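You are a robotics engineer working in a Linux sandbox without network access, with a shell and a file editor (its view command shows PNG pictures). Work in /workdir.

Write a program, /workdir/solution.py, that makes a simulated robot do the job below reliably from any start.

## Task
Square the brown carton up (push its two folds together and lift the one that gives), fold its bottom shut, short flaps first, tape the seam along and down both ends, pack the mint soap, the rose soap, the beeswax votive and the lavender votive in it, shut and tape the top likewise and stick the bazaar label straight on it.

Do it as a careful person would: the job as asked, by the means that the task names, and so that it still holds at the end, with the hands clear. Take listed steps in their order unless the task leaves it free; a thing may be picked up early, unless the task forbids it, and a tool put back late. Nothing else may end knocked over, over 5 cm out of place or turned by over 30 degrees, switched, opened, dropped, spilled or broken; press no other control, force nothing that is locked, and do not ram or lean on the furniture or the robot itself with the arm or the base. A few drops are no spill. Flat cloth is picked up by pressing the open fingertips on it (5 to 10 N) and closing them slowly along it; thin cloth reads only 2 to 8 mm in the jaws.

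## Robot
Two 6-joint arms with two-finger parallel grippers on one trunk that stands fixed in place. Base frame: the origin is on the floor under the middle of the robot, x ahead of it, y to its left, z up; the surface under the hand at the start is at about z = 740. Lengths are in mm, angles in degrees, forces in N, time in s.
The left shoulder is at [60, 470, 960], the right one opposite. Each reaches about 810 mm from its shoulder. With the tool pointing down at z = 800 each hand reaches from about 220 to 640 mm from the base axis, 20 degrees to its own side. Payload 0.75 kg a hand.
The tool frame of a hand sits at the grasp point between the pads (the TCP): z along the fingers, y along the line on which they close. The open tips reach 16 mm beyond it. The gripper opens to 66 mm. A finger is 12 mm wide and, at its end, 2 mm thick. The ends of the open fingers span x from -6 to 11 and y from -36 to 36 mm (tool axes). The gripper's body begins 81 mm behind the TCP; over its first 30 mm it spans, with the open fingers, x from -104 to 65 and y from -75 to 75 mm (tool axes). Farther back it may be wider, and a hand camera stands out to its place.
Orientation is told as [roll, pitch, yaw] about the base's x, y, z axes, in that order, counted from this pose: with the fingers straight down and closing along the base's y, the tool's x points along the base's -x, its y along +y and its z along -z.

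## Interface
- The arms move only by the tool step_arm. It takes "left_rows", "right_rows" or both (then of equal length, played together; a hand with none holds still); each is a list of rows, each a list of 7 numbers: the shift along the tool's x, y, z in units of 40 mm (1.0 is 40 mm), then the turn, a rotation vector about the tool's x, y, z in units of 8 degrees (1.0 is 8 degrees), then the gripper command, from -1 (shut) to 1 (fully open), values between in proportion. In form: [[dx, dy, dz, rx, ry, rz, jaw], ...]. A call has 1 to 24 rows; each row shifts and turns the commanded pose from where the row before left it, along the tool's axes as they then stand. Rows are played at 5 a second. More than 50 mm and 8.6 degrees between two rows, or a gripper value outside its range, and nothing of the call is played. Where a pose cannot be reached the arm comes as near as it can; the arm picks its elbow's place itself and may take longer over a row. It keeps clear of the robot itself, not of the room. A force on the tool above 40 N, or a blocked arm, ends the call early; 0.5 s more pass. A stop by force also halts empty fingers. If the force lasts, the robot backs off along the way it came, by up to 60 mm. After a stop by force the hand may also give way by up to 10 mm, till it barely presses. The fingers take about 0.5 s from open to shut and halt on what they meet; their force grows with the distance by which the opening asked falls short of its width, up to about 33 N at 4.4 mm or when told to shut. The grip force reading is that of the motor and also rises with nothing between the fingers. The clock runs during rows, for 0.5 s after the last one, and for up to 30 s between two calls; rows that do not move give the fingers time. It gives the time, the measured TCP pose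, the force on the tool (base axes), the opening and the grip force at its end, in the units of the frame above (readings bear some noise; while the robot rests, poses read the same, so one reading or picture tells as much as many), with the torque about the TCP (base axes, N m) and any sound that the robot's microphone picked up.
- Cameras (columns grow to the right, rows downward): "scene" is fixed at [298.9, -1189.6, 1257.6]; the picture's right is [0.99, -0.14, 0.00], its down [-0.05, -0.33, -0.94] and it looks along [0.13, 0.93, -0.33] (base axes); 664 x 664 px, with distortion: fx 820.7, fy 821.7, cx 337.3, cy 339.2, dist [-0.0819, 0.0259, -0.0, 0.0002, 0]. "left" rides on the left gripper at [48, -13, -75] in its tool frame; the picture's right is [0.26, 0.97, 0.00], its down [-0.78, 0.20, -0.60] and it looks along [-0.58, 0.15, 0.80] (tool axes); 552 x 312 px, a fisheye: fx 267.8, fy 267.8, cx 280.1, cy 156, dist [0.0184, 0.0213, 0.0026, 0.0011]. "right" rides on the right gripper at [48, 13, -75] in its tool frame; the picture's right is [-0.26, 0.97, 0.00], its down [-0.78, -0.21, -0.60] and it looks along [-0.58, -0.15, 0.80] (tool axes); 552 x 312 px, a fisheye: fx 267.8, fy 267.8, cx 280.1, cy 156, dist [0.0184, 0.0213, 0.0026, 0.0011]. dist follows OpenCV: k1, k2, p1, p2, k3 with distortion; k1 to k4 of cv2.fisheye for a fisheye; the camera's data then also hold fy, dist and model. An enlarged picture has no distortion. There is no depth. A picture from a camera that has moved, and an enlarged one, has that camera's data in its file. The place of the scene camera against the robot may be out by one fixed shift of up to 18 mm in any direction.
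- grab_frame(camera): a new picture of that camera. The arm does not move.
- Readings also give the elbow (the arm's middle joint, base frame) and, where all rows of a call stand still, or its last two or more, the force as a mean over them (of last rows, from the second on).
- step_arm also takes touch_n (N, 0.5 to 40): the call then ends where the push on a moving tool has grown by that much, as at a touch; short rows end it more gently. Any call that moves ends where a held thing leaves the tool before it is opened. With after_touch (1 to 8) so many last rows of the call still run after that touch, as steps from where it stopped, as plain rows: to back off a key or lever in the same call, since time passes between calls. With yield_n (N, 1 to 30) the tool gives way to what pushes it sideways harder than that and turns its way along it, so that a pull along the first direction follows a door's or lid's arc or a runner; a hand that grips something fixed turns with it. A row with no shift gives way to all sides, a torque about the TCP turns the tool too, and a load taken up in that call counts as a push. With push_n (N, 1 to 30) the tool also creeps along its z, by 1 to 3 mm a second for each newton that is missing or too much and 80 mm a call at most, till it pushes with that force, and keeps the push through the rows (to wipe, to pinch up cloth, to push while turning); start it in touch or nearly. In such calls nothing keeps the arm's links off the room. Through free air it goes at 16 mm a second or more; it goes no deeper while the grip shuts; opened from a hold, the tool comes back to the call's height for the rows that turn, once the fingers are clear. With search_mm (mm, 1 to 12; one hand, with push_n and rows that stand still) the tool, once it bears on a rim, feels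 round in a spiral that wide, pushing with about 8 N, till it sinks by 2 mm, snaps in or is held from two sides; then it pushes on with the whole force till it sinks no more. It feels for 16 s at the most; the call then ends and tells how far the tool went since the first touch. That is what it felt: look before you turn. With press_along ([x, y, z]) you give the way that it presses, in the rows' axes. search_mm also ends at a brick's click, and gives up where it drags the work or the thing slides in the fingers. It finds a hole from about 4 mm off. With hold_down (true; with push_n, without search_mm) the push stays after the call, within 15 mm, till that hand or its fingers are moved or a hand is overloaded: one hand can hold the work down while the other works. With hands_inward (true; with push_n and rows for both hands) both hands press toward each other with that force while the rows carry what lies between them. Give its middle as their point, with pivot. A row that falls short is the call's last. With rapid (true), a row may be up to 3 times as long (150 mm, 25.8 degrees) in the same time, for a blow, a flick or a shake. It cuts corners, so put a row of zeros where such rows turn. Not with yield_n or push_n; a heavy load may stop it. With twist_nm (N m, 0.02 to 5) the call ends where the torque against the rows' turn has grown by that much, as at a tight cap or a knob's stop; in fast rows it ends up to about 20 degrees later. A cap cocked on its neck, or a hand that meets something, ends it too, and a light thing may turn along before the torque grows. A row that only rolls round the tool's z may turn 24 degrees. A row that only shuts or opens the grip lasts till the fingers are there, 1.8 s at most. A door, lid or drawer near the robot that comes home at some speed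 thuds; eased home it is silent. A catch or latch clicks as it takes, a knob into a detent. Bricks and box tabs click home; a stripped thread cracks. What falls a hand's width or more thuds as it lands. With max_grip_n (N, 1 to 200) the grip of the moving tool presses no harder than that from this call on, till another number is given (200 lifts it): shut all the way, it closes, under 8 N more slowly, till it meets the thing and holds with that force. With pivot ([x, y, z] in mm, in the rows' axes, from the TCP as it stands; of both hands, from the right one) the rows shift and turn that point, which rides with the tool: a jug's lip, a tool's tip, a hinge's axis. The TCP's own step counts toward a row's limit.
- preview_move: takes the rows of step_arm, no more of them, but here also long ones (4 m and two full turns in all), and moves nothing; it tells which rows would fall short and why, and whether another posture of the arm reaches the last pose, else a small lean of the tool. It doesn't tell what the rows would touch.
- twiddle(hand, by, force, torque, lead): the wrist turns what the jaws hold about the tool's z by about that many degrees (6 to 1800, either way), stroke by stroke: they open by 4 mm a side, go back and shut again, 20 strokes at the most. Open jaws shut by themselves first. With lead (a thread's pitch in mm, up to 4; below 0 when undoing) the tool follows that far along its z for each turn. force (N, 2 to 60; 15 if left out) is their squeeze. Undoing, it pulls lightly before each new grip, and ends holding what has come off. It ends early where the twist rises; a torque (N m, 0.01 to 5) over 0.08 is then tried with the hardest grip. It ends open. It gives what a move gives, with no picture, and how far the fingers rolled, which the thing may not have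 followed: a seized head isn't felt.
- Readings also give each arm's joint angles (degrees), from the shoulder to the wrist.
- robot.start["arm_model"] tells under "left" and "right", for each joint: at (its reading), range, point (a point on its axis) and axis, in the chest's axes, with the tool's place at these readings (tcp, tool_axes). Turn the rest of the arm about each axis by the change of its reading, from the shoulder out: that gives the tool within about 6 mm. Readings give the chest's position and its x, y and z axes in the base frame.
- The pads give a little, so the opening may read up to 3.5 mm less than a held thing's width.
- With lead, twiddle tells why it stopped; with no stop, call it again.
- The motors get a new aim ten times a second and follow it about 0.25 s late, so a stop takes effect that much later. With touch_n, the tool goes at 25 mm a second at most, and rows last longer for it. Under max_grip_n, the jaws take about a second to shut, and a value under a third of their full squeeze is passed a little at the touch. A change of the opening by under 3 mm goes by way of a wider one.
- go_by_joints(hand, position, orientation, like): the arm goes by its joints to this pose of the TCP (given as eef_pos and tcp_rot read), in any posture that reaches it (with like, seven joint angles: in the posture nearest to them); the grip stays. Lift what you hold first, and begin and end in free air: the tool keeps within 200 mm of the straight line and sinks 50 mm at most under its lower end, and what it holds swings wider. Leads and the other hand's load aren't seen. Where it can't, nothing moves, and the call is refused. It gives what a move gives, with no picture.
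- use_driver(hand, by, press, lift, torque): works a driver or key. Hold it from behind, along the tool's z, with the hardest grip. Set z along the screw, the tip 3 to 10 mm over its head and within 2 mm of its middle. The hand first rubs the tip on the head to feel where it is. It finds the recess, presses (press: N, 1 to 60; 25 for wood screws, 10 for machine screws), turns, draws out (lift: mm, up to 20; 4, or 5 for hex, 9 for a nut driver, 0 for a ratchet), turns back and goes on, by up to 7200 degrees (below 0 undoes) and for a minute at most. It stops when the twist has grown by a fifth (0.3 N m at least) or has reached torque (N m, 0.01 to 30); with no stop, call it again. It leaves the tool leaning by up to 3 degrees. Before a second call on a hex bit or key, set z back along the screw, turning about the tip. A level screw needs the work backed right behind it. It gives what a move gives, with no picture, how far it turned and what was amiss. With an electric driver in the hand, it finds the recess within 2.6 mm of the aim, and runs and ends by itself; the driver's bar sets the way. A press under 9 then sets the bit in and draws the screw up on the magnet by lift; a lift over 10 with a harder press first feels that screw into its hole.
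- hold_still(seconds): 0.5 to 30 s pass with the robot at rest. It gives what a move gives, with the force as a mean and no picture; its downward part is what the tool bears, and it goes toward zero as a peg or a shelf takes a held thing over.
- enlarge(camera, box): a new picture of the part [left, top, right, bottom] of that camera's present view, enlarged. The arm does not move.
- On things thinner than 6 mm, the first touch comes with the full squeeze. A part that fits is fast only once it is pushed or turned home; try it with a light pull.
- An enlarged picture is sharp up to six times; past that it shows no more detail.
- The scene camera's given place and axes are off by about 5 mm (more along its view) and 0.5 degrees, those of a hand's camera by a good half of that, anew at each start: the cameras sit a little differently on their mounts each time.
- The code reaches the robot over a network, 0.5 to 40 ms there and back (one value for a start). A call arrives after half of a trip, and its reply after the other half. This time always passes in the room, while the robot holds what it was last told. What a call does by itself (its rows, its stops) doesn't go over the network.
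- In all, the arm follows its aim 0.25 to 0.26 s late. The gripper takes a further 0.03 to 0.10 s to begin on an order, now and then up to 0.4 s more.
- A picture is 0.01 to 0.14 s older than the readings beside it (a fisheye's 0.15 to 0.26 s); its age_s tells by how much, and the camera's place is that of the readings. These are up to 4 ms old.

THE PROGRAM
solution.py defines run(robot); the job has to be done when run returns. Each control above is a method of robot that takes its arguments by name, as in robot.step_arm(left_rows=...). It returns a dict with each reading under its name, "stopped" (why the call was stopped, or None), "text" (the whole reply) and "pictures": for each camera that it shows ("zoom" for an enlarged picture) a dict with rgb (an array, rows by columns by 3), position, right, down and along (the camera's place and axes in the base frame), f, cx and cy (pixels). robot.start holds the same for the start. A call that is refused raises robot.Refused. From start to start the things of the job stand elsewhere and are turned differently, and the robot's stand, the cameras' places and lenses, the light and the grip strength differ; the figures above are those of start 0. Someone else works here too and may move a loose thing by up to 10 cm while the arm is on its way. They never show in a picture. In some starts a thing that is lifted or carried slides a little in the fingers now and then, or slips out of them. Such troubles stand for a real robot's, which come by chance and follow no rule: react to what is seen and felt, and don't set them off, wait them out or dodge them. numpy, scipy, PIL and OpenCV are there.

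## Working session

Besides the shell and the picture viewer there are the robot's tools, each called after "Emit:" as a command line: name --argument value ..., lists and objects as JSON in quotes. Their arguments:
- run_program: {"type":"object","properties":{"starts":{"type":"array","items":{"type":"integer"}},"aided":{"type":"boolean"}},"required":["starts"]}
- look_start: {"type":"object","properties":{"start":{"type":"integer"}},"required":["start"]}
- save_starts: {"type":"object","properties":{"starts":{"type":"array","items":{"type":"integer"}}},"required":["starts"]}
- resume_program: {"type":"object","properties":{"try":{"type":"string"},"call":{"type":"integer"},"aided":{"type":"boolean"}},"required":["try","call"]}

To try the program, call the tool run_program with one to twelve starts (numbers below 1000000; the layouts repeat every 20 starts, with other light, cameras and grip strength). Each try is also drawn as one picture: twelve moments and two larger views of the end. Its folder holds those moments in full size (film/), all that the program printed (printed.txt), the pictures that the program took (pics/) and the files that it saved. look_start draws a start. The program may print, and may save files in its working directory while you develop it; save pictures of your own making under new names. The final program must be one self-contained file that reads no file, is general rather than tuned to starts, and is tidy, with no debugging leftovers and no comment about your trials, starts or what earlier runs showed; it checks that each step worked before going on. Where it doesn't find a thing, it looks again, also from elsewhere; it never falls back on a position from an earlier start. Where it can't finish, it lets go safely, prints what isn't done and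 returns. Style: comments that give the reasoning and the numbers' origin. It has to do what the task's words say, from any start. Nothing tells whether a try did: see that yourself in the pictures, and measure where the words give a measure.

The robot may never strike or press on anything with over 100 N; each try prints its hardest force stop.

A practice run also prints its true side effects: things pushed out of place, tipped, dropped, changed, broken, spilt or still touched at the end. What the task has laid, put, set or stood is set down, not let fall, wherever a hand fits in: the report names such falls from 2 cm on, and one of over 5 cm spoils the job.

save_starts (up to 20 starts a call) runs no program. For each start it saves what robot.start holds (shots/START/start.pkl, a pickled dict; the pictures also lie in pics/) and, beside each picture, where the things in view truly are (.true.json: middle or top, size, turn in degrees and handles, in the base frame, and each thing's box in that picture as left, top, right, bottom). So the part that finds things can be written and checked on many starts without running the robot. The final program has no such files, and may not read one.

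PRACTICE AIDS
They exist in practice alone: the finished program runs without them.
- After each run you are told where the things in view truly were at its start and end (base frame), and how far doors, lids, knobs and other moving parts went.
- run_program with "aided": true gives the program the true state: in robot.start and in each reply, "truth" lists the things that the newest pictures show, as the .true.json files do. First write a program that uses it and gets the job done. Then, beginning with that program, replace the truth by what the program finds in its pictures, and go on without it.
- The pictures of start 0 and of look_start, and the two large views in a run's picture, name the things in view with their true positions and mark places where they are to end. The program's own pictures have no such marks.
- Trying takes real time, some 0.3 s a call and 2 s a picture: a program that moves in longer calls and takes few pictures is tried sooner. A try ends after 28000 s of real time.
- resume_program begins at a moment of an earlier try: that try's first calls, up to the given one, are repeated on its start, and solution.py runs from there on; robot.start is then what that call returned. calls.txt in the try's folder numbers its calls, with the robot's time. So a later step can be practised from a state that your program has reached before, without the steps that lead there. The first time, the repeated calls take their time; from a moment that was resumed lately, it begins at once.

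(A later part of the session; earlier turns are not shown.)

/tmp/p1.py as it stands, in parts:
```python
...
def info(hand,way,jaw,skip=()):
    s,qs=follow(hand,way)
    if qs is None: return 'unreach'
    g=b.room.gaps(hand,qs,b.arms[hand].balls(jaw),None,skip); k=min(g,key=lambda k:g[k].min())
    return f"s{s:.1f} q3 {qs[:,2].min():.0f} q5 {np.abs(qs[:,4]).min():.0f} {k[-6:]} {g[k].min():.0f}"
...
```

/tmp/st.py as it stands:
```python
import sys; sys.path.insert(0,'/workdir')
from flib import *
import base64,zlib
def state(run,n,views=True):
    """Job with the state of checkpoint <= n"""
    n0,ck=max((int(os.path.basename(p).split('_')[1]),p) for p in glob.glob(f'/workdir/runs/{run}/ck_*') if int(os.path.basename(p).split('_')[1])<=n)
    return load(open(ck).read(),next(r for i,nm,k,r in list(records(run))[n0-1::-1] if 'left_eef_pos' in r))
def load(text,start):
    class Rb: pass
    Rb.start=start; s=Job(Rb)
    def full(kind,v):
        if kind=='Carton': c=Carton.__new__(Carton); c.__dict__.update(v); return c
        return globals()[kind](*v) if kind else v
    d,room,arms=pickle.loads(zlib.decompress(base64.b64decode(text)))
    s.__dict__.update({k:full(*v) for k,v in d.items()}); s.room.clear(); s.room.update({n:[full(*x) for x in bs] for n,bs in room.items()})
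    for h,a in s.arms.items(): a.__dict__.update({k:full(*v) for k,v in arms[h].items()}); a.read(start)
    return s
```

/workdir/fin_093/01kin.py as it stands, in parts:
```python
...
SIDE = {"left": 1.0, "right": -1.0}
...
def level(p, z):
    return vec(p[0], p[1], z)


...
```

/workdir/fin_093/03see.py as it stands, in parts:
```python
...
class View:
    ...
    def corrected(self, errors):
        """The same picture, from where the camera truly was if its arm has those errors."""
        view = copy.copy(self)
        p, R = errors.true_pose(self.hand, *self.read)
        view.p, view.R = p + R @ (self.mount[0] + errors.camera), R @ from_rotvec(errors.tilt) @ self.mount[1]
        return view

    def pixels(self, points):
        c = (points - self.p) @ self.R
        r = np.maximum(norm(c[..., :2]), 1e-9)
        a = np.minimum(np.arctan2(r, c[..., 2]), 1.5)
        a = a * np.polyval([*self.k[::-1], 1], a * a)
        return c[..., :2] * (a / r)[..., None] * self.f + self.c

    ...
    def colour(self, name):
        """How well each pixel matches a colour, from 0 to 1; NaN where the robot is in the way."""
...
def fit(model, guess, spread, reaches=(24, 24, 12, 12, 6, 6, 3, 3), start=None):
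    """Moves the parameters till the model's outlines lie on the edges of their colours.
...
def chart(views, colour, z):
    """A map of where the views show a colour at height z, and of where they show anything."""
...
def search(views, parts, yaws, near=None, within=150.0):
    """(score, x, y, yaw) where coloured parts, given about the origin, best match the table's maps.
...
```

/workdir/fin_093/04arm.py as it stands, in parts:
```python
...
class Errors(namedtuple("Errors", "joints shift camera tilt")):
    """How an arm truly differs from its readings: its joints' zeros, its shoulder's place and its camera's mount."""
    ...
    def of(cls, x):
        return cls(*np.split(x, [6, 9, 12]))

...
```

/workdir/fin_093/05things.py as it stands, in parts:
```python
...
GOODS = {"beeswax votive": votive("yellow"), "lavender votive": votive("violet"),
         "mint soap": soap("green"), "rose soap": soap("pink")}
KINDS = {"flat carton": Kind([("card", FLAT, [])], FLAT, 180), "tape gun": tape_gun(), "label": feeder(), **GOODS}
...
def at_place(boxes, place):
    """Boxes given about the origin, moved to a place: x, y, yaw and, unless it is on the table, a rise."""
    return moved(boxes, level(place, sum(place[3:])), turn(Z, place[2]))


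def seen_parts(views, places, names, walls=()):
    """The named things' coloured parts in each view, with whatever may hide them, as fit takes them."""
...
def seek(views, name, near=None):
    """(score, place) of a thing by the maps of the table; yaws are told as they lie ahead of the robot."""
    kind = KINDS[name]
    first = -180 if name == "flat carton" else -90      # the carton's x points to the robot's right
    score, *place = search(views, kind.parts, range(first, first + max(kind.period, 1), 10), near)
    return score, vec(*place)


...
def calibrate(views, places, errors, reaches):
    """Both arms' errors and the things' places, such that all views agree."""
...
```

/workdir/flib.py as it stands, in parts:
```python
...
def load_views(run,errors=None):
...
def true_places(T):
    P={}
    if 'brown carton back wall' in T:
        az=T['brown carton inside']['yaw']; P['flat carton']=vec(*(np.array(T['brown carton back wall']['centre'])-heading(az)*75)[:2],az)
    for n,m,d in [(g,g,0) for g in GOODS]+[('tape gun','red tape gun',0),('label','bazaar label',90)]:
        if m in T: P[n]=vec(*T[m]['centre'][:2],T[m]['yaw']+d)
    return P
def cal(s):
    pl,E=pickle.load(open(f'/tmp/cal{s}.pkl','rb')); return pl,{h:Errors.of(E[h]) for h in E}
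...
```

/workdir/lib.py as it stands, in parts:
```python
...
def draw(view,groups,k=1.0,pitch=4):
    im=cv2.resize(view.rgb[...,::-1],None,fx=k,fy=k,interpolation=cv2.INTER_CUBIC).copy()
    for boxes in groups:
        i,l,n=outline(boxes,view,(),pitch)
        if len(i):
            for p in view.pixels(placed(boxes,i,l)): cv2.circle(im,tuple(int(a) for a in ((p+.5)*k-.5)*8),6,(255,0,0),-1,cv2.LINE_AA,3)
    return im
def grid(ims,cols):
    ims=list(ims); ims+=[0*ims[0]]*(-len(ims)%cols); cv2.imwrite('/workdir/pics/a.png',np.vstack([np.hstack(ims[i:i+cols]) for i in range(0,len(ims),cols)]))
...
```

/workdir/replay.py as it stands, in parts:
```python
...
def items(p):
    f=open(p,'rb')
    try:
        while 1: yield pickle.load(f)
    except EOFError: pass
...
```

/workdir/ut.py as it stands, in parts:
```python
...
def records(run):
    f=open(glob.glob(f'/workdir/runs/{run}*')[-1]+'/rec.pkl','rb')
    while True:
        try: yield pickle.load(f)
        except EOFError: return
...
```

```bash
cd /workdir; cat fin/04arm.py; cat dev.py all.py; cat /tmp/h6.py
```

```text
# ---------------------------------------------------------------- driving the arms

# The joints' friction and give, from readings in free air and against the table.
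DEAD_BAND = vec(0.14, 0.62, 0.4, 0.2, 0.22, 0.2)      # how far a joint trails its command
SAG = vec(0, -0.8, -0.42, 0, 0, 0)                    # what the arm's own weight adds to that
STIFF = vec(72, 330, 280, 40, 80, 20)                 # N m a radian
ROW_MM, ROW_DEG = 36.0, 6.2      # a row's limits (50 mm, 8.6 degrees), less room for the lead on friction
OPEN, SHUT = 66.0, 0.0
NO_LOAD = np.zeros((0, 4))      # a load is a list of balls in the tool's frame

# A wanted pose with the jaws' opening and the force to push with; what is left out stays as it was.
Row = namedtuple("Row", "p R jaw push q", defaults=(None,) * 5)
STAY = Row()
Plan = namedtuple("Plan", "hand way qs gap worth")


def tip_row(tip, R, jaw=None, push=None):
    return Row(tcp(tip, R), R, jaw, push)


class Errors(namedtuple("Errors", "joints shift camera tilt")):
    """How an arm truly differs from its readings: its joints' zeros, its shoulder's place and its camera's mount."""

    @classmethod
    def of(cls, x):
        return cls(*np.split(x, [6, 9, 12]))

    def true_pose(self, hand, p, R, q):
        (p0, R0), (p1, R1) = tool_pose(hand, q), tool_pose(hand, q + self.joints)
        return p + p1 - p0 + self.shift, R1 @ R0.T @ R


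class Arm:
    """One arm: where it truly is (at, axes), what is wanted (p, R, q), and the command sent to get that."""

    def __init__(self, hand, reply):
        self.hand, self.errors = hand, Errors.of(np.zeros(15))
        self.bias, self.trim, self.push, self.load = SAG, np.zeros(6), NIL, NO_LOAD
        self.jaw = min(OPEN, reply[hand + "_opening"])
        self.read(reply)
        self.restart(*self.neutral())

    def read(self, reply):
        h = self.hand
        self.reading = (vec(*reply[h + "_eef_pos"]),
                        Rotation.from_euler("xyz", reply[h + "_tcp_rot"], degrees=True).as_matrix() @ DOWN,
                        np.delete(vec(*reply[h + "_joint angles"]), 2))
        self.opening = reply[h + "_opening"]
        self.correct(self.errors)

    def correct(self, errors):
        self.errors = errors
        self.at, self.axes = errors.true_pose(self.hand, *self.reading)
        self.joints = self.reading[2] + errors.joints

    @property
    def tip(self):
        return self.at + self.axes[:, 2] * 16

    @property
    def busy(self):
        return self.push.any() or len(self.load) > 0

    def pose(self, q):
        p, R = tool_pose(self.hand, q)
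        return p + self.errors.shift, R

    def posture(self, p, R, like):
        return nearest_posture(self.hand, p - self.errors.shift, R, like)

    def command(self, q, lead=0.0):
        return tool_pose(self.hand, q - self.errors.joints + self.bias + self.trim + lead)

    def present(self):
        """The posture that puts the tool where it stands; near the wrist's dead point, the joints as read."""
        found = postures(self.hand, self.at - self.errors.shift, self.axes)
        return next((q for q in found if np.abs(q - self.joints).max() < 10), self.joints)

    def neutral(self):
        """The command that would hold the tool where it stands."""
        return self.command(self.present())

    def restart(self, p, R):
        """The command is known to be this pose; what is wanted is where the tool stands."""
        self.sent, self.push = (p, R), NIL
        self.p, self.R, self.q = self.at, self.axes, self.joints
        q = nearest_posture(self.hand, p, R, self.reading[2])
        self.lead = np.zeros(6) if q is None else np.clip((q - self.reading[2] - self.bias - self.trim) / DEAD_BAND, -1, 1)

    def resync(self, share=1.0):
        """After a move through free air, the command must be about the one that leaves the tool here.

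        The rows only tell changes, so what is known of the command drifts, by a degree in a thousand calls.
        """
        (p0, R0), (p, R) = self.sent, self.command(self.present(), self.lead * DEAD_BAND)
        self.sent = p0 + (p - p0) * share, R0 @ from_rotvec(rotvec(R0.T @ R) * share)
        if share == 1:
            self.p, self.R, self.q = self.at, self.axes, self.present()

    def balls(self, jaw=None):
        return np.vstack([hand_balls(self.hand, max(self.jaw, self.opening) if jaw is None else jaw), self.load])

    def filled(self, way):
        """The way from the wanted pose on, with nothing left out."""
        rows = [Row(self.p, self.R, self.jaw, self.push)]
        for row in way:
            rows.append(Row(*(old if new is None else new for old, new in zip(rows[-1], row))))
        return rows

    def glide(self, start, goal, jaw, speed):
        """Rows that turn all joints evenly to a posture, which also passes the wrist's dead point."""
        marks = np.linspace(0, 1, 41)
        places, axes = self.pose(start + (goal - start) * marks[:, None])
        spins = np.array([norm(rotvec(a.T @ b)) for a, b in zip(axes, axes[1:])])
        cost = np.maximum(norm(np.diff(places, axis=0)) / min(ROW_MM, speed / 5), spins / ROW_DEG)
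        total = np.r_[0, np.cumsum(np.maximum(cost, np.abs(goal - start).max() / 40 / 12) + 1e-6)]
        ts = np.interp(np.linspace(0, total[-1], math.ceil(total[-1]) + 1)[1:], total, marks)
        return [Row(*self.pose(q), jaw, NIL, q) for q in start + (goal - start) * ts[:, None]]

    def steps(self, rows):
        """Each wanted row with its posture, its lead on the friction and its command."""
        last, lead, steps = self.q, self.lead, []
        for row in rows:
            q = self.posture(row.p, row.R, last) if row.q is None else row.q
            if q is None or np.abs(q - last).max() > 45:
                raise Trouble(f"the {self.hand} arm cannot reach {np.round(row.p)} that way")
            lead = np.clip(lead + (q - last) / 0.12, -1, 1)
            # To push, each joint is told to go on by as much as it gives under that force.
            elbow, wrist, axes, _ = chain(self.hand, q)
            levers = row.p - np.array([shoulder(self.hand)] * 2 + [elbow] + [wrist] * 3)
            give = np.degrees(np.cross(axes, levers) @ row.push / 1000 / STIFF)
            steps.append((row._replace(q=q), lead, self.command(q, lead * DEAD_BAND + give)))
            last = q
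        return steps

    def encode(self, steps):
        """The steps as step_arm takes them, and the commands that they come to within its limits."""
        (p0, R0), rows, commands = self.sent, [], []
        for row, _, (p, R) in steps:
            shift, spin = R0.T @ (p - p0), rotvec(R0.T @ R)
            shift, spin = shift * 49.5 / max(norm(shift), 49.5), spin * 8.5 / max(norm(spin), 8.5)
            p0, R0 = p0 + R0 @ shift, R0 @ from_rotvec(spin)
            rows.append([float(a) for a in (*shift / 40, *spin / 8, np.clip(row.jaw / 33 - 1, -1, 1))])
            commands.append((p0, R0))
        return rows, commands

    def played(self, steps, commands, stop, short):
        (self.p, self.R, self.jaw, self.push, self.q), self.lead, _ = steps[-1]
        self.sent = commands[-1]
        if stop or short and not self.push.any():      # the command is then the measured pose
            self.restart(*self.neutral())


class Body:
    """The robot's calls, with both arms' true poses kept in the base frame."""

    def __init__(self, robot):
        self.robot, self.room, self.heard = robot, Room(), ""
        self.arms = {hand: Arm(hand, robot.start) for hand in SIDE}
        self.left, self.right = self.arms.values()

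    def call(self, name, **arguments):
        try:
            reply = getattr(self.robot, name)(**arguments)
        except self.robot.Refused as refusal:
            raise Trouble(f"a call was refused: {refusal}") from refusal
        if "left_eef_pos" in reply:
            for arm in self.arms.values():
                arm.read(reply)
        self.heard += f"{reply.get('heard') or ''} "
        return reply

    def play(self, rows, may_stop=False, **options):
        """Plays wanted rows for one hand or both. A stop is Trouble, or else its reason is returned."""
        while any(rows.values()):
            steps = {hand: self.arms[hand].steps(some)[:24] for hand, some in rows.items()}
            coded = {hand: self.arms[hand].encode(some) for hand, some in steps.items()}
            reply = self.call("step_arm", **{hand + "_rows": coded[hand][0] for hand in rows}, **options)
            # A row that falls short is the call's last too; the rows after it are still tried.
            stop, short = reply["stopped"], {key.split()[0]: why for key, why in reply.items() if "out of reach" in key}
            named = re.search(r"row (\d+)", f"{stop} {short}")
            count = int(named.group(1)) if named else 24
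            for hand in rows:
                self.arms[hand].played(steps[hand][:count], coded[hand][1][:count], stop, hand in short)
            # A flap that springs from between the fingers also stops the call, which is no harm.
            if stop and ("left the tool" not in stop or any(len(self.arms[hand].load) for hand in rows)):
                if may_stop:
                    return stop
                raise Trouble(f"the {' and '.join(rows)} hand was stopped: {stop}")
            rows = {hand: some[count:] for hand, some in rows.items()}
        return None

    def together(self, ways, speed=60.0, **options):
        """Moves the hands along straight legs, leg by leg in step."""
        rows = {hand: [] for hand in ways}
        ways = [self.arms[hand].filled(way) for hand, way in ways.items()]
        for legs in zip(*(zip(way, way[1:]) for way in ways)):
            spins = [rotvec(a.R.T @ b.R) for a, b in legs]
            n = math.ceil(max(*(norm(b.p - a.p) / min(ROW_MM, speed / 5) for a, b in legs),
                              *(norm(spin) / ROW_DEG for spin in spins), 1) - 1e-6)
            for some, (a, b), spin in zip(rows.values(), legs, spins):
                some += [Row(a.p + (b.p - a.p) * t, a.R @ from_rotvec(spin * t), b.jaw, a.push + (b.push - a.push) * t)
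                         for t in np.arange(1, n + 1) / n]
        return self.play(rows, **options)

    def move(self, hand, *way, **options):
        return self.together({hand: way}, **options)

    def other(self, hand):
        """The balls round the other arm."""
        arm = self.left if hand == "right" else self.right
        points, radii = arm_balls(arm.hand, arm.q, arm.balls())
        return points[0], radii

    def choose(self, hand, options, jaw=SHUT, skip=(), enough=20.0, other=None):
        """Of several (way, merit), the one that the arm follows best and with most room; None if it reaches none."""
        best, balls = None, self.arms[hand].balls(jaw)
        for way, merit in sorted(options, key=lambda option: -option[1]):
            if best and merit + enough <= best.worth:
                break
            way = self.arms[hand].filled(way)[1:] if any(row.p is None or row.R is None for row in way) else way
            strain, qs = follow(hand, way)
            if qs is not None and not (best and merit + enough - 20 * strain <= best.worth):
                # The table's height is known well, so the hand may come 15 mm nearer to it than to other things.
                gap = min(gaps.min() + 15 * (name == "table")
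                          for name, gaps in self.room.gaps(hand, qs, balls, other, skip).items())
                # A millimetre of overlap weighs three times as much as one of spare room.
                worth = merit + min(gap, enough) + 2 * min(gap, 0) - 20 * strain - norm(qs[0] - self.arms[hand].q) / 100
                if not best or worth > best.worth:
                    best = Plan(hand, way, qs, gap, worth)
        return best

    def go(self, hand, row, like=None, speed=200.0):
        """Goes to a pose through free air, round what stands in the room."""
        arm = self.arms[hand]
        jaw, arm.trim = arm.jaw if row.jaw is None else row.jaw, np.zeros(6)
        if np.abs(arm.joints - arm.q).max() > 20:      # the wrist has gone the other way round its dead point
            arm.resync()
        goal = arm.posture(row.p, row.R, arm.q if like is None else like)
        for _ in range(3):
            balls = arm.balls(max(jaw, arm.opening))
            vias = goal is not None and self.room.route(hand, arm.q, goal, balls, self.other(hand))
            if not vias:
                raise Trouble(f"the {hand} arm finds no way to {np.round(row.p)}")
            rows = [each for a, b in zip([arm.q] + vias, vias) for each in arm.glide(a, b, jaw, speed)]
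            self.play({hand: rows + rows[-1:]})
            there = norm(arm.at - row.p) < 16 and np.abs(arm.joints - goal).max() < 5
            arm.resync(0.25 if there else 1)
            if there:
                return
        raise Trouble(f"the {hand} arm stays short of {np.round(row.p)}")

    def settle(self, *hands):
        """In free air: takes out what is left between the wanted pose and the true one."""
        for _ in range(3):
            arms = [arm for arm in map(self.arms.get, hands) if norm(arm.p - arm.at) > 1.5]
            if not arms:
                return
            for arm in arms:
                error = arm.q - arm.joints
                off = np.abs(error) > 0.14
                # Only a joint that was pulled the right way and fell short needs more, and only at this place.
                arm.trim = np.clip(arm.trim + np.where(off & (arm.lead * error > 0), error, 0), -1, 1)
                arm.lead = np.where(off, np.sign(error), arm.lead)
            self.together({arm.hand: [STAY] for arm in arms})

    def begin(self, plan, what):
        """Goes to the start of a planned way and returns that way."""
        if plan is None:
            raise Trouble(f"no way is found to {what}")
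        self.go(plan.hand, plan.way[0], plan.qs[0])
        self.settle(plan.hand)
        return plan.way

    def feel(self, hand, direction, reach, step=3.0, lag=3.0):
        """Steps along a direction and tells whether the hand was held up; it is left pressing by about lag mm.

        Friction makes the force reading jump by 10 N in free air, so a touch is told by the tool falling
        behind its command instead; and as a joint may stick for one step, it has to do so twice.
        """
        arm = self.arms[hand]
        behind = [(arm.p - arm.at) @ direction] * 3
        for _ in range(math.ceil(reach / step) + 2):
            if self.move(hand, Row(arm.p + direction * step), may_stop=True):
                return True
            behind.append((arm.p - arm.at) @ direction)
            excess = behind[-1] - np.median(behind[-5:-2])
            if excess > max(lag, 1.3 * step) and min(np.diff(behind[-3:])) > 0.5 * step:
                self.move(hand, Row(arm.p - direction * (excess - lag)))
                return True
        return False

    def look(self, hand):
        arm = self.arms[hand]
        view = View(self.call("grab_frame", camera=hand)["pictures"][hand], hand, *arm.reading).corrected(arm.errors)
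        for each in self.arms.values():
            points, radii = arm_balls(each.hand, each.joints, hand_balls(each.hand, each.opening))
            view.hide(points[0], radii)
        return view


import pickle, base64, time, zlib
np.set_printoptions(suppress=True, linewidth=200, precision=1)
LOG = open('log.txt', 'w'); REC = open('rec.pkl', 'wb'); VIEWS = open('views.pkl', 'wb')
def log(*a): print(*a, file=LOG, flush=True)
Base = [c for c in list(globals().values()) if isinstance(c, type) and issubclass(c, Body)][-1]
class Dev(Base):
    def __init__(s, robot):
        s.n = 0; s.truth = {}; s.fresh = set(); s.stage = ''; s.t = 0
        for t in robot.start.get('truth') or []: s.truth[t['name']] = t
        super().__init__(robot)
    def call(s, name, **k):
        s.n += 1
        r = super().call(name, **k); s.t = r.get('t', s.t)
        pickle.dump((s.n, name, k, {a: x for a, x in r.items() if a not in ('pictures', 'arm_model', 'text')}), REC); REC.flush()
        if r.get('pictures'): s.fresh = set(t['name'] for t in r.get('truth') or [])
        for t in r.get('truth') or []: s.truth[t['name']] = t
        if set((r.get('heard') or 'rip').split(', ')) - {'rip'}: log(f'  [{s.n}] heard', r['heard'])
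        for a in r:
            if 'out of reach' in a: log(f'  [{s.n}] SHORT',a[:5],r[a][:90])
        if r.get('stopped'): log(f'  [{s.n}] STOP', r['stopped'][:80])
        if name == 'grab_frame' and k['camera'] != 'scene':
            h = k['camera']
            pickle.dump(dict(n=s.n, stage=s.stage, hand=h, pic=r['pictures'][h], truth=copy.deepcopy(s.truth), fresh=s.fresh,
                             arms={a.hand: (a.reading, a.opening, np.concatenate(a.errors)) for a in s.arms.values()}), VIEWS); VIEWS.flush()
        return r
    def fit_carton(s, *a):
        f = super().fit_carton(*a); log(f'   [{s.n}] see', f.x.round()[:8], round(f.share, 2), f.count); return f
    def begin(s, plan, what):
        if plan and (plan.gap < 3 or plan.worth < -16 or what.startswith('set')):
            z = plan.way[0].R[:, 2]; log(f'   [{s.n}] {plan.hand} {what}: gap {plan.gap:.0f} worth {plan.worth:.0f} az {azimuth(z):.0f} lean {np.degrees(np.arccos(-z[2])):.0f}')
        return super().begin(plan, what)
    def save(s, tag):
        """checkpoint for resume"""
        d = {k: v for k, v in s.__dict__.items() if k not in ('robot', 'arms', 'left', 'right', 'room', 'views')}
        plain = lambda v: ('Carton', v.__dict__) if isinstance(v, Carton) else ('Box', tuple(v)) if isinstance(v, Box) else ('Errors', tuple(v)) if isinstance(v, Errors) else ('Row', tuple(v)) if isinstance(v, Row) else ('', v)
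        state = ({k: plain(v) for k, v in d.items()}, {n: [plain(x) for x in bs] for n, bs in s.room.items()}, {h: {k: plain(v) for k, v in a.__dict__.items()} for h, a in s.arms.items()})
        open(f'ck_{s.n}_{tag}.txt', 'w').write(base64.b64encode(zlib.compress(pickle.dumps(state))).decode())
    def load(s, text):
        def full(kind, v):
            if kind == 'Carton': c = Carton.__new__(Carton); c.__dict__.update(v); return c
            return globals()[kind](*v) if kind else v
        d, room, arms = pickle.loads(zlib.decompress(base64.b64decode(text)))
        s.__dict__.update({k: full(*v) for k, v in d.items()}); s.room.clear(); s.room.update({n: [full(*x) for x in bs] for n, bs in room.items()})
        for h, a in s.arms.items(): a.__dict__.update({k: full(*v) for k, v in arms[h].items()}); a.read(s.robot.start)
    def snap(s, name, centre, half=230):
        if not hasattr(s, 'scene'): s.scene = {k: v for k, v in s.call('grab_frame', camera='scene')['pictures']['scene'].items() if k != 'rgb'}
        c = s.scene; d = centre - vec(*c['position']); d = vec(d @ c['right'], d @ c['down'], d @ c['along']); px = d[:2] / d[2] * c['f'] + vec(c['cx'], c['cy'])
        r = min(c['f'] * half / norm(d), 331); px = np.clip(px, r, 663 - r)
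        im = s.call('enlarge', camera='scene', box=[int(a) for a in (*(px - r), *(px + r))])['pictures']['zoom']['rgb']
        cv2.imwrite(f's{s.n:03d}_{name}.jpg', np.asarray(im)[..., ::-1])
    def tell(s, tag=''):
        T = s.truth; g = lambda n, k='now': T.get('brown carton ' + n, {}).get(k, np.nan)
        log(f'[{s.n}] t={s.t:.0f} {tag} | inside', np.array(g('inside', 'centre')), g('inside', 'yaw'), 'tilt', g('inside', 'tilt'), 'walls', [g(n + ' wall') for n in ('left', 'right', 'back')],
            'bottom', [g(n + ' bottom flap') for n in ('left', 'right', 'front', 'back')], 'top', [g(n + ' top flap') for n in ('left', 'right', 'front', 'back')])
def guarded(f):
    def run(robot):
        b = Dev(robot)
        if STATE: b.load(STATE)
        try: f(b)
        except Trouble as e: log(f'[{b.n}] TROUBLE', b.stage, e); b.snap('trouble', vec(420, -200, 820), 380)
        except KeyboardInterrupt as e: log(f'[{b.n}] CAP',b.stage,e); b.snap('cap', vec(420, -200, 820), 300)
        except Exception: import traceback; log(traceback.format_exc()[-900:])
    return run
def guninfo(b, tag=''):
    t = b.truth['red tape gun']; a = b.right; p, R = b.gun; f = getattr(b, 'gun_fit', None)
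    log(f'[{b.n}] gun', tag, 'fresh', 'red tape gun' in b.fresh, 'true in tool', a.axes.T @ (vec(*t['centre']) - a.at), 'fit', p, f and (f.x, round(f.share, 2), f.count), 'o', a.opening)
    log('     ', {k: v for k, v in t.items() if k not in ('name', 'box')})
def traced(name,fmt):
    f=getattr(Dev,name)
    def g(s,*a,**k):
        h=len(s.heard); r=f(s,*a,**k); log(f'    [{s.n}]',name,fmt(s,a,r),s.heard[h:].count('rip') if name!='lay_strip' else ''); return r
    setattr(Dev,name,g)
def unfolded(b,v):
    c=b.carton; s,u=np.meshgrid(np.arange(-200,200,.5),np.arange(-60,60,.5))
    P=c.top+np.clip(s,-113.4,113.4)[...,None]*c.R[:,0]+u[...,None]*c.R[:,1]-Z*np.maximum(np.abs(s)-113.4,0)[...,None]
    px=v.pixels(P).astype(np.float32); im=cv2.remap(v.rgb[...,::-1],px[...,0],px[...,1],cv2.INTER_CUBIC)
    for x in range(-180,201,20): cv2.putText(im,str(x),((x+200)*2-10,10),0,.3,(0,0,0))
    return im
@guarded
def run(b):
    steps=b.steps(); first=getattr(b,'done',0)
    for i,(what,step) in list(enumerate(steps))[first:]:
        def logged():
            try: step()
            except Trouble as e: log(f'[{b.n}] trouble in',what,':',e); raise
        b.stage=what
        if b.t>2700: raise KeyboardInterrupt('time')
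        try: b.attempt(logged)
        except (Trouble,KeyboardInterrupt) as e:
            if not (7<=i<=10 or i==12): raise
            log(f'[{b.n}] SKIP',what,e); b.snap('skip',b.carton.p+Z*20,250); b.let_go()
        b.done=i+1; b.__dict__.pop('gun_fit',None)
        if i in (3,6,11,12): b.tell(what)
        if 7<=i<=10:
            t=b.truth.get(what[9:],{}); c=b.carton; log(f'[{b.n}] t={b.t:.0f}',what,(vec(*t.get('centre',NIL))-c.p)@c.R,'yaw',round(wrap(t.get('yaw',0)-c.yaw)),'tilt',t.get('tilt'))
        if i in (4,10,12,14): b.snap(what[-6:].replace(' ',''),b.carton.p+Z*20,200)
        b.save(str(i))
    log(f'[{b.n}] t={b.t:.0f} DONE')
traced('is_taped',lambda s,a,r:r)
traced('press_wall',lambda s,a,r:r[3])
traced('steer',lambda s,a,r:round(s.aside))
traced('fit_gun',lambda s,a,r:(r.x.round(),round(r.share,2)))
traced('see_packed',lambda s,a,r:r)
traced('see_label',lambda s,a,r:(r,s.carton.yaw,s.carton.top,{k:v for k,v in s.truth.get('bazaar label',{}).items() if k in('centre','yaw','tilt')}))
for _n in ('bend','crease_short','carry','push_open','lay_strip','peel_label','take','pull_apart'):
    def _w(name):
        f=getattr(Dev,name)
        def g(s,*a,**k):
            s.count=getattr(s,'count',{}); key=(s.stage,name,a[:2] if name=='bend' else a[:1] if name=='take' else 0); s.count[key]=s.count.get(key,0)+1
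            if s.count[key]>dict(carry=5,lay_strip=3,crease_short=5,take=5).get(name,3): raise KeyboardInterrupt(name)
            log(f'  [{s.n}]',name,*[x for x in a if isinstance(x,(str,int,bool))]); return f(s,*a,**k)
        setattr(Dev,name,g)
    _w(_n)
_roll=Dev.roll
def _r(s,*m,**k):
    h=len(s.heard); w=_roll(s,*m,**k); s.tr=getattr(s,'tr',[])+[(s.n,m[-1],w.round(),s.right.opening,s.heard[h:].strip())]; pickle.dump(s.tr,open('tape.pkl','wb')); return w
Dev.roll=_r
_tc=tape_contrast
def tape_contrast(v,c):
    d=_tc(v,c); log('    contrast',v.hand,*[f'{np.nanmin(x)*100:.0f}/{np.isnan(x).sum()}' if np.isfinite(x).any() else '-' for x in (d[:15],d[15:86],d[86:])]); return d
import sys; sys.path.insert(0,'/tmp'); from st import *
run,a,b=sys.argv[1],int(sys.argv[2]),int(sys.argv[3]); T={}
for n,name,k,r,o in trace(run,0,b):
    T.update({t['name']:t for t in r.get('truth') or []})
    if n>=a and name=='step_arm':
        W=T['brown carton']; az=W['yaw']; u=heading(az); u=u*np.sign(u@heading(-90)); F=vec(*W['centre'])-u*110; B=np.column_stack([u,np.cross(Z,u),Z]); F[2]=740
        print(n,'L'*('left_rows' in k)+'R'*('right_rows' in k),'fold',F[:2].round(),round(az),'L',((o['left'][0]-F)@B).round(1),f"o{r['left_opening']:.1f}",'R',((o['right'][0]-F)@B).round(1),f"o{r['right_opening']:.1f}",'skew',T['brown carton left wall'].get('now'))
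```

```bash
cd /tmp; cat > r1.py <<'E'
from st import *
V=load_views('093_start69')
print(len(V),[v.info['n'] for v in V])
T=V[-1].info['truth']; tp=true_places(T); print(tp)
views=V[:16]
errors={h:Errors.of(np.zeros(15)) for h in SIDE}
for names, reaches in ((["flat carton", *GOODS], (36, 24, 16, 10)), (KINDS, (10, 6, 4, 3))):
    s={name: seek(views, name) for name in names}; print(s)
    places, errors, share = calibrate(views, {n:x[1] for n,x in s.items()}, errors, reaches)
    views = [view.corrected(errors[view.hand]) for view in views]
    print(share,places)
for g in (places['label'],tp['label']):
    f=fit(lambda p: seen_parts(views,{**places,'label':p},['label']),g,(20,20,15),(16,10,6,4,3)); print(f)
grid([draw(v,[at_place(KINDS['label'].solid,places['label'])]) for v in views[:12]],3)
E
python3 r1.py
```

```text
66 [1, 2, 5, 8, 11, 14, 16, 19, 22, 25, 28, 31, 33, 35, 38, 41, 46, 48, 51, 53, 56, 59, 62, 63, 64, 67, 70, 73, 75, 78, 81, 84, 87, 90, 92, 94, 97, 100, 105, 107, 110, 112, 115, 118, 121, 122, 123, 126, 129, 132, 134, 137, 140, 143, 146, 149, 151, 153, 156, 159, 164, 167, 170, 172, 175, 178]
{'flat carton': array([ 349.1, -317.1,  -87. ]), 'beeswax votive': array([345., 120., -22.]), 'lavender votive': array([355., -53.,  12.]), 'mint soap': array([ 367.,   30., -105.]), 'rose soap': array([467.,  64.,  93.]), 'tape gun': array([ 447., -605.,   25.]), 'label': array([586., -47.,   5.])}
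{'flat carton': (0.6774691343307495, array([ 350., -325.,  -90.])), 'beeswax votive': (0.2171500325202942, array([205., 265., -90.])), 'lavender votive': (0.5896965861320496, array([360., -60., -90.])), 'mint soap': (0.5053383111953735, array([360.,  35.,  80.])), 'rose soap': (0.49833470582962036, array([465.,  65., -80.]))}
0.8523245214220602 {'flat carton': array([ 353.8, -314. ,  -87. ]), 'beeswax votive': array([208.3, 265.7, -90.1]), 'lavender votive': array([357.2, -49.7, -88.9]), 'mint soap': array([369.5,  33.6,  75.5]), 'rose soap': array([468.8,  67.5, -87. ])}
{'flat carton': (0.8019486665725708, array([ 355., -315.,  -90.])), 'tape gun': (0.4419793486595154, array([ 450., -595.,   20.])), 'label': (0.20534634590148926, array([235., 120., 180.])), 'beeswax votive': (0.22746148705482483, array([210., 280., -90.])), 'lavender votive': (0.90510094165802, array([355., -50., -90.])), 'mint soap': (0.7672656178474426, array([370.,  35.,  80.])), 'rose soap': (0.7125284075737, array([470.,  70., -80.]))}
0.7105169340463459 {'flat carton': array([ 354.7, -314.3,  -87.1]), 'tape gun': array([ 453.4, -601.8,   22.6]), 'label': array([228.4, 118. , 178. ]), 'beeswax votive': array([210., 280., -90.]), 'lavender votive': array([358. , -49.5, -89.5]), 'mint soap': array([370.4,  33.7,  75.4]), 'rose soap': array([469.6,  67.5, -87.1])}
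Fit(x=array([217.2, 117.1, 179.8]), share=np.float64(0.07714285714285714), count=27, doubt=array([2.1, 1.1, 1.7]))
Fit(x=array([589.9, -42.2,   5. ]), share=np.float64(0.5284552845528455), count=520, doubt=array([0.4, 0.3, 0.3]))
```

View /workdir/pics/a.png

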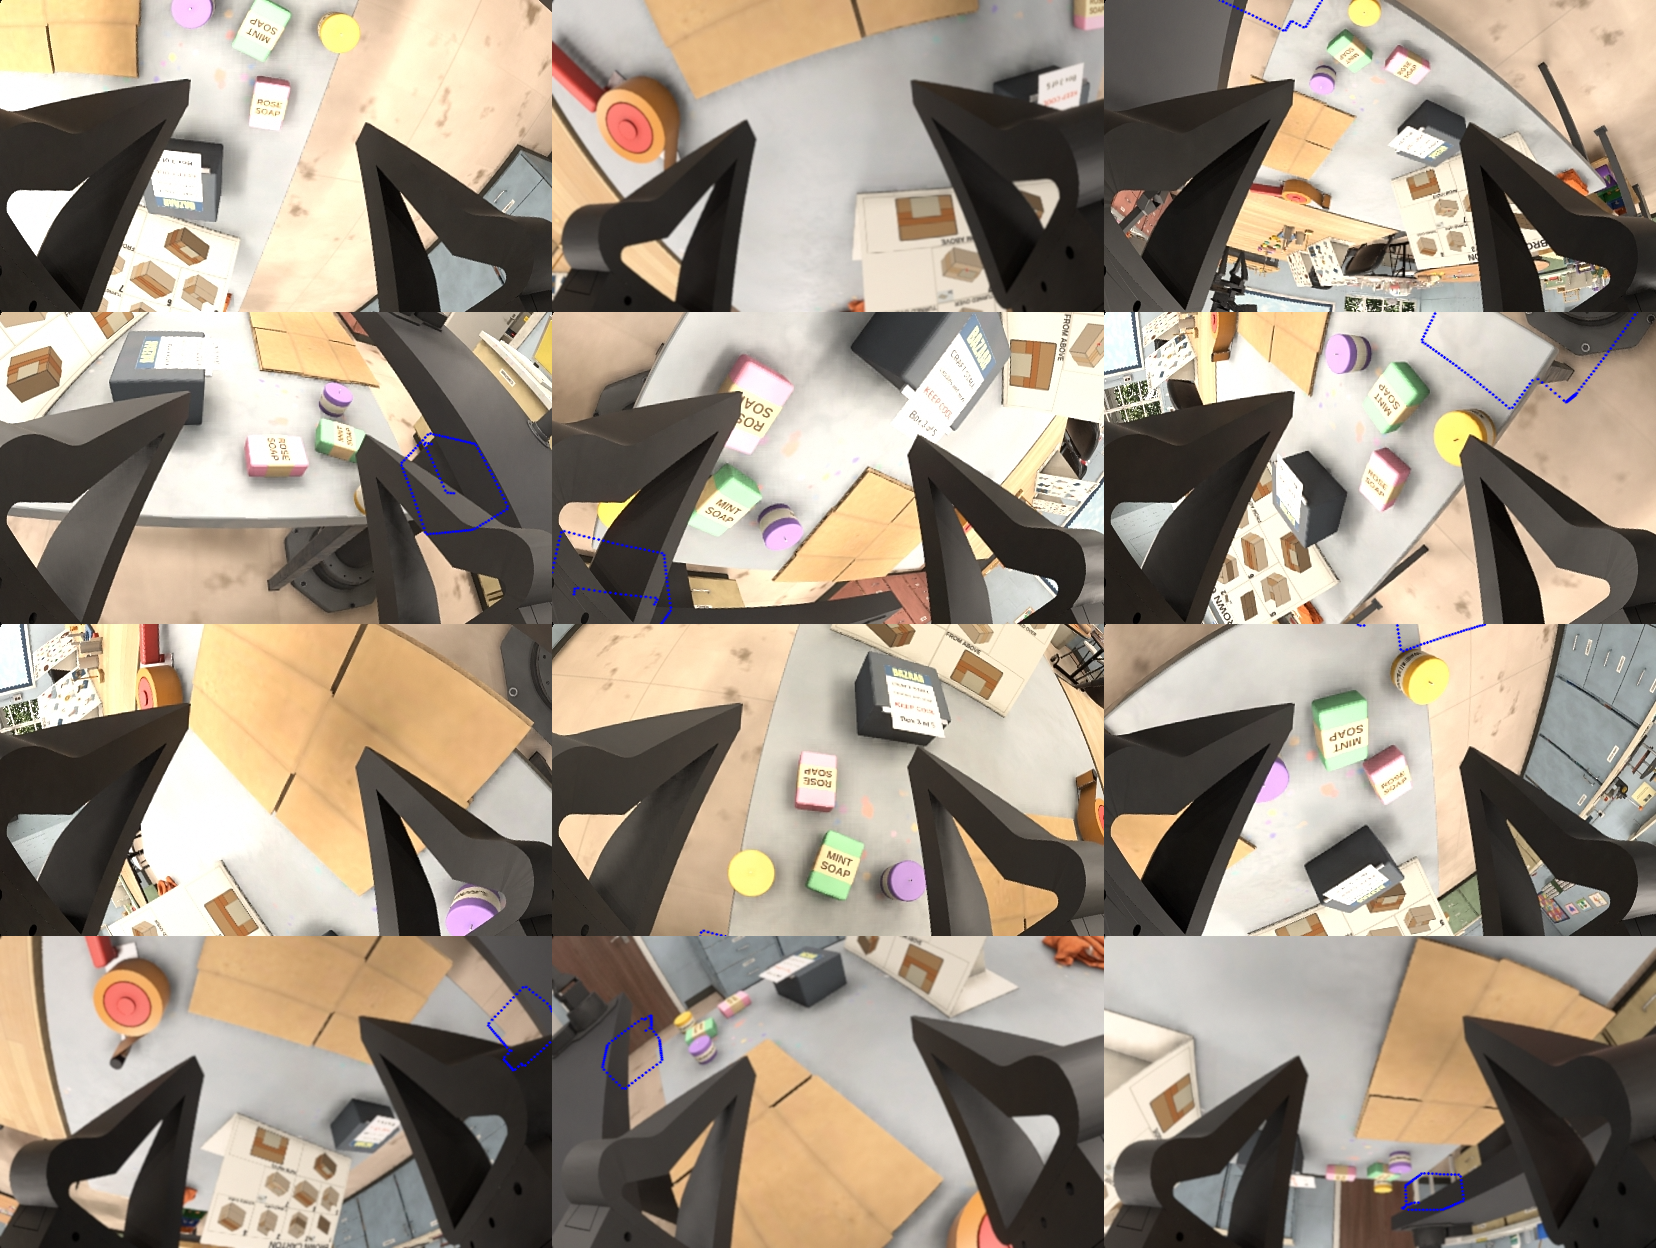

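```bash
cd /tmp; cat > r2.py <<'E'
from st import *
V=load_views('093_start69')[:16]
T=V[-1].info['truth']; tp=true_places(T)
errors={h:Errors.of(np.zeros(15)) for h in SIDE}
places, errors, share = calibrate(V, {n:tp[n] for n in KINDS}, errors, (36,24,16,10,6,4,3))
V=[v.corrected(errors[v.hand]) for v in V]
pickle.dump((V,places),open('/tmp/v69.pkl','wb')) if 0 else None
for v in V:
    px=v.pixels(level(places['beeswax votive'],776)+X*8).astype(int)
    some = v.rgb[::4, ::4].reshape(-1, 3).astype(np.float32)
    some = some[(some.max(1) > 90) & (some.max(1) < 245) & (some.min(1) > 0.85 * some.max(1))]
    if 0<=px[0]<552 and 0<=px[1]<312: print(v.hand,v.rgb[px[1],px[0]],[round(float(a[px[1],px[0]]),2) for a in v.hsv],v.colour('yellow')[px[1],px[0]],np.median(some,0))
ims=[]
for col,z in (('yellow',776),('white',815),('black',814)):
    m,s=chart(V,col,z); ims.append(cv2.resize(np.uint8(np.clip(np.dstack([m,m,np.maximum(m,1-s)]),0,1)*255)[::-1,::-1],None,fx=2,fy=2))
for n in ('label','beeswax votive'): print(seek(V,n),search(V,KINDS[n].parts,[0,10],places[n],20))
grid(ims,3)
E
python3 r2.py
```

```text
left [255 254 148] [63.1, 0.39, 1.25] 0.13927066 [208. 203. 194.]
left [255 253 138] [60.29, 0.43, 1.26] 0.3544648 [202. 200. 192.]
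left [61 57 53] [14.26, 0.03, 0.47] nan [131. 125. 117.]
left [41 23  0] [34.14, 1.0, 0.19] nan [211. 208. 200.]
left [255 254 133] [61.96, 0.45, 1.21] 0.25771472 [214. 210. 201.]
left [254 254 149] [66.27, 0.37, 1.26] 0.026373755 [209. 201. 186.]
left [255 255 142] [62.88, 0.42, 1.31] 0.17077631 [199. 195. 187.]
right [44 40 36] [26.68, 0.14, 0.22] nan [200. 197. 190.]
right [253 223 124] [47.1, 0.49, 1.34] 0.77296567 [189. 186. 180.]
right [238 213 117] [48.82, 0.49, 1.25] 0.7764482 [190. 187. 182.]
right [255 222 101] [49.37, 0.57, 1.34] 0.98023474 [190. 184. 175.]
right [233 196  90] [45.46, 0.6, 1.32] 0.99891746 [177. 174. 169.]
right [252 230 122] [51.54, 0.49, 1.22] 0.7839644 [206. 202. 196.]
(0.20898479223251343, array([235., 115., 180.])) (0.19894614815711975, np.float64(590.0), np.float64(-40.0), 0.0)
(0.2226070761680603, array([345., 125., -90.])) (0.2226070761680603, np.float64(345.0), np.float64(125.0), 0.0)
```

View /workdir/pics/a.png

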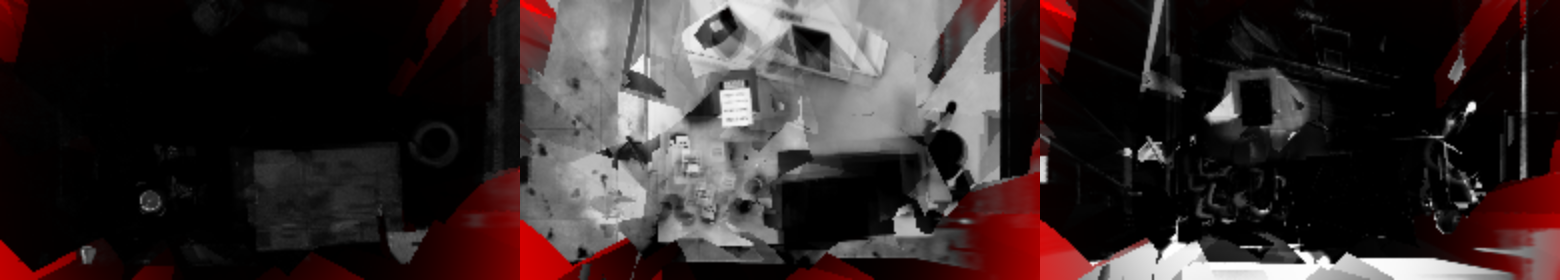

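```bash
cd /workdir; ls runs/*/views.pkl | wc -l; ls runs/*/views.pkl | sed 's/.*start//;s/\/.*//' | sort -n | uniq | tr '\n' ' '; nproc
cat > /tmp/r3.py <<'E'
# cache of calibrated survey views per start
from st import *
from multiprocessing import Pool
runs={}
for p in sorted(glob.glob('/workdir/runs/*/views.pkl')):
    r=p.split('/')[-2]
    if 'start' in r and int(r[:3])>=66 and r.split('start')[1].isdigit():
        try: d=next(records(r,'views.pkl'))
        except Exception: continue
        if d['n']==1 and d['truth']: runs[int(r.split('start')[1])]=r
def f(s):
    D=[]
    for d in records(runs[s],'views.pkl'):
        D.append(d)
        if len(D)==16: break
    os.makedirs(f'/workdir/runs/sv{s}_',exist_ok=True)
    with open(f'/workdir/runs/sv{s}_/views.pkl','wb') as o:
        for d in D: pickle.dump(d,o)
    V=load_views(f'sv{s}_'); tp=true_places(V[-1].info['truth'])
    places, errors, share = calibrate(V, {n:tp[n] for n in KINDS}, {h:Errors.of(np.zeros(15)) for h in SIDE}, (36,24,16,10,6,4,3))
    pickle.dump((places,{h:np.concatenate(e) for h,e in errors.items()}),open(f'/workdir/runs/sv{s}_/cal.pkl','wb'))
    return s,round(share,2)
with Pool(4) as p: print([(a,float(b)) for a,b in p.map(f,sorted(runs))])
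E
cd /tmp; time OMP_NUM_THREADS=1 python3 r3.py
```

```text
117
0 1 2 3 4 5 6 7 8 9 12 13 14 15 17 18 19 21 32 33 37 41 43 44 48 49 50 52 54 55 57 59 60 61 62 63 64 65 67 68 69 71 73 74 75 76 78 80 83 103 2
[(0, 0.85), (1, 0.84), (2, 0.89), (3, 0.88), (4, 0.82), (5, 0.86), (6, 0.87), (7, 0.83), (8, 0.88), (9, 0.75), (12, 0.86), (13, 0.87), (14, 0.86), (15, 0.86), (17, 0.86), (18, 0.8), (19, 0.89), (21, 0.83), (32, 0.88), (33, 0.83), (37, 0.86), (41, 0.84), (43, 0.86), (44, 0.8), (48, 0.87), (49, 0.81), (50, 0.84), (52, 0.89), (54, 0.87), (55, 0.85), (57, 0.86), (59, 0.86), (60, 0.87), (61, 0.81), (62, 0.84), (63, 0.77), (64, 0.84), (65, 0.82), (67, 0.81), (68, 0.86), (69, 0.74), (71, 0.86), (73, 0.86), (74, 0.86), (75, 0.86), (76, 0.82), (78, 0.77), (80, 0.85), (83, 0.88), (103, 0.85)]
real	2m34.496s
user	4m52.065s
sys	0m2.671s
```

```bash
cd /workdir; for r in 092 093; do for d in runs/${r}_*; do echo $d $(grep -A2 -m1 push_open $d/log.txt | tr '\n' ' '); done; done
```

```text
runs/092_start60 [54] push_open [79] see [493. 52. -96. 2.] 0.94 154 [82] push_open
runs/092_start61 [107] push_open [139] see [405. -18. -98. 79.] 0.83 244 [149] see [ 386. -189. 133. 77. 0. 1. 0. -3.] 0.92 278
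runs/092_start62 [113] push_open [143] see [ 522. -12. -108. 81.] 0.89 255 [154] see [ 387. -195. 133. 80. 4. 1. 0. -3.] 0.89 267
runs/092_start63 [95] push_open [130] see [383. -21. -95. 53.] 0.41 77 [132] see [370. -51. -95. 65.] 0.31 82
runs/092_start64 [122] push_open [154] see [421. -58. -83. 79.] 0.74 181 [165] see [ 413. -191. 132. 78. 0. 1. 0. -3.] 0.87 235
runs/092_start65 [54] push_open [87] see [442. -42. -92. 78.] 0.84 222 [97] see [ 391. -191. 133. 78. 1. -0. 1. -2.] 0.83 229
runs/092_start67 [98] push_open [127] see [398. -26. -85. 79.] 0.81 209 [137] see [ 392. -195. 132. 75. 2. 2. 1. -1.] 0.86 248
runs/092_start71 [92] push_open [131] see [462. -47. -95. 79.] 0.84 259 [142] see [ 392. -194. 133. 80. 1. 1. -1. -2.] 0.86 234
runs/092_start73 [53] push_open [85] see [463. 74. -90. 79.] 0.86 259 [98] see [ 393. -200. 133. 78. 1. -1. 2. -0.] 0.9 245
runs/092_start74 [87] push_open [118] see [436. 29. -79. 79.] 0.82 229 [127] see [ 392. -192. 133. 78. 2. 1. -1. -4.] 0.78 235
runs/092_start76 [75] push_open [106] see [372. 76. -87. 79.] 0.89 248 [116] see [ 392. -190. 133. 76. 4. -0. 1. -1.] 0.87 248
runs/092_start78 [128] push_open [164] see [392. -18. -86. 79.] 0.91 246 [175] see [ 391. -194. 134. 76. 1. -2. 1. -1.] 0.82 233
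runs/093_start103 [96] push_open [129] see [ 442. -102. -78. 78.] 0.85 187 [129] t=221 square the carton | inside nan -78.0 tilt nan walls [78.2, 78.2, 101.8] bottom [0.0, 0.0, 0.7, 0.0] top [0.0, 0.0, 0.0, 0.0]
runs/093_start43 [120] push_open [144] STOP stopped in row 6 (right hand): the arm was blocked; the commanded pose is now th [154] see [454. -81. -81. 3.] 0.99 157
runs/093_start63 [119] push_open [154] see [ 431. -104. -75. 79.] 0.82 176 [154] t=258 square the carton | inside nan -75.0 tilt nan walls [78.9, 78.9, 101.1] bottom [0.0, 0.1, 0.3, 0.0] top [0.0, 0.0, 0.0, 0.0]
runs/093_start68 [92] push_open [121] see [413. -8. -66. 80.] 0.88 217 [121] t=205 square the carton | inside nan -67.0 tilt nan walls [79.8, 79.8, 100.2] bottom [0.0, -0.0, 0.1, 0.0] top [1.3, -0.0, 0.1, 0.0]
runs/093_start69
runs/093_start75 [133] push_open [170] see [ 392. -118. -83. 78.] 0.86 184 [170] t=275 square the carton | inside nan -82.0 tilt nan walls [78.2, 78.2, 101.8] bottom [0.0, 0.1, 0.1, 0.0] top [0.3, 0.1, 0.1, 0.0]
runs/093_start80 [50] push_open [83] see [496. 25. -97. 80.] 0.86 278 [83] t=165 square the carton | inside nan -97.0 tilt nan walls [79.8, 79.8, 100.2] bottom [1.3, -0.0, 0.1, 0.0] top [0.1, -0.0, 0.1, 0.0]
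runs/093_start83 [92] push_open [123] see [413. -99. -75. 77.] 0.81 156 [123] t=215 square the carton | inside nan -74.0 tilt nan walls [76.9, 76.9, 103.1] bottom [0.0, 0.1, 0.1, 0.0] top [0.0, 0.0, 0.2, 0.0]
```

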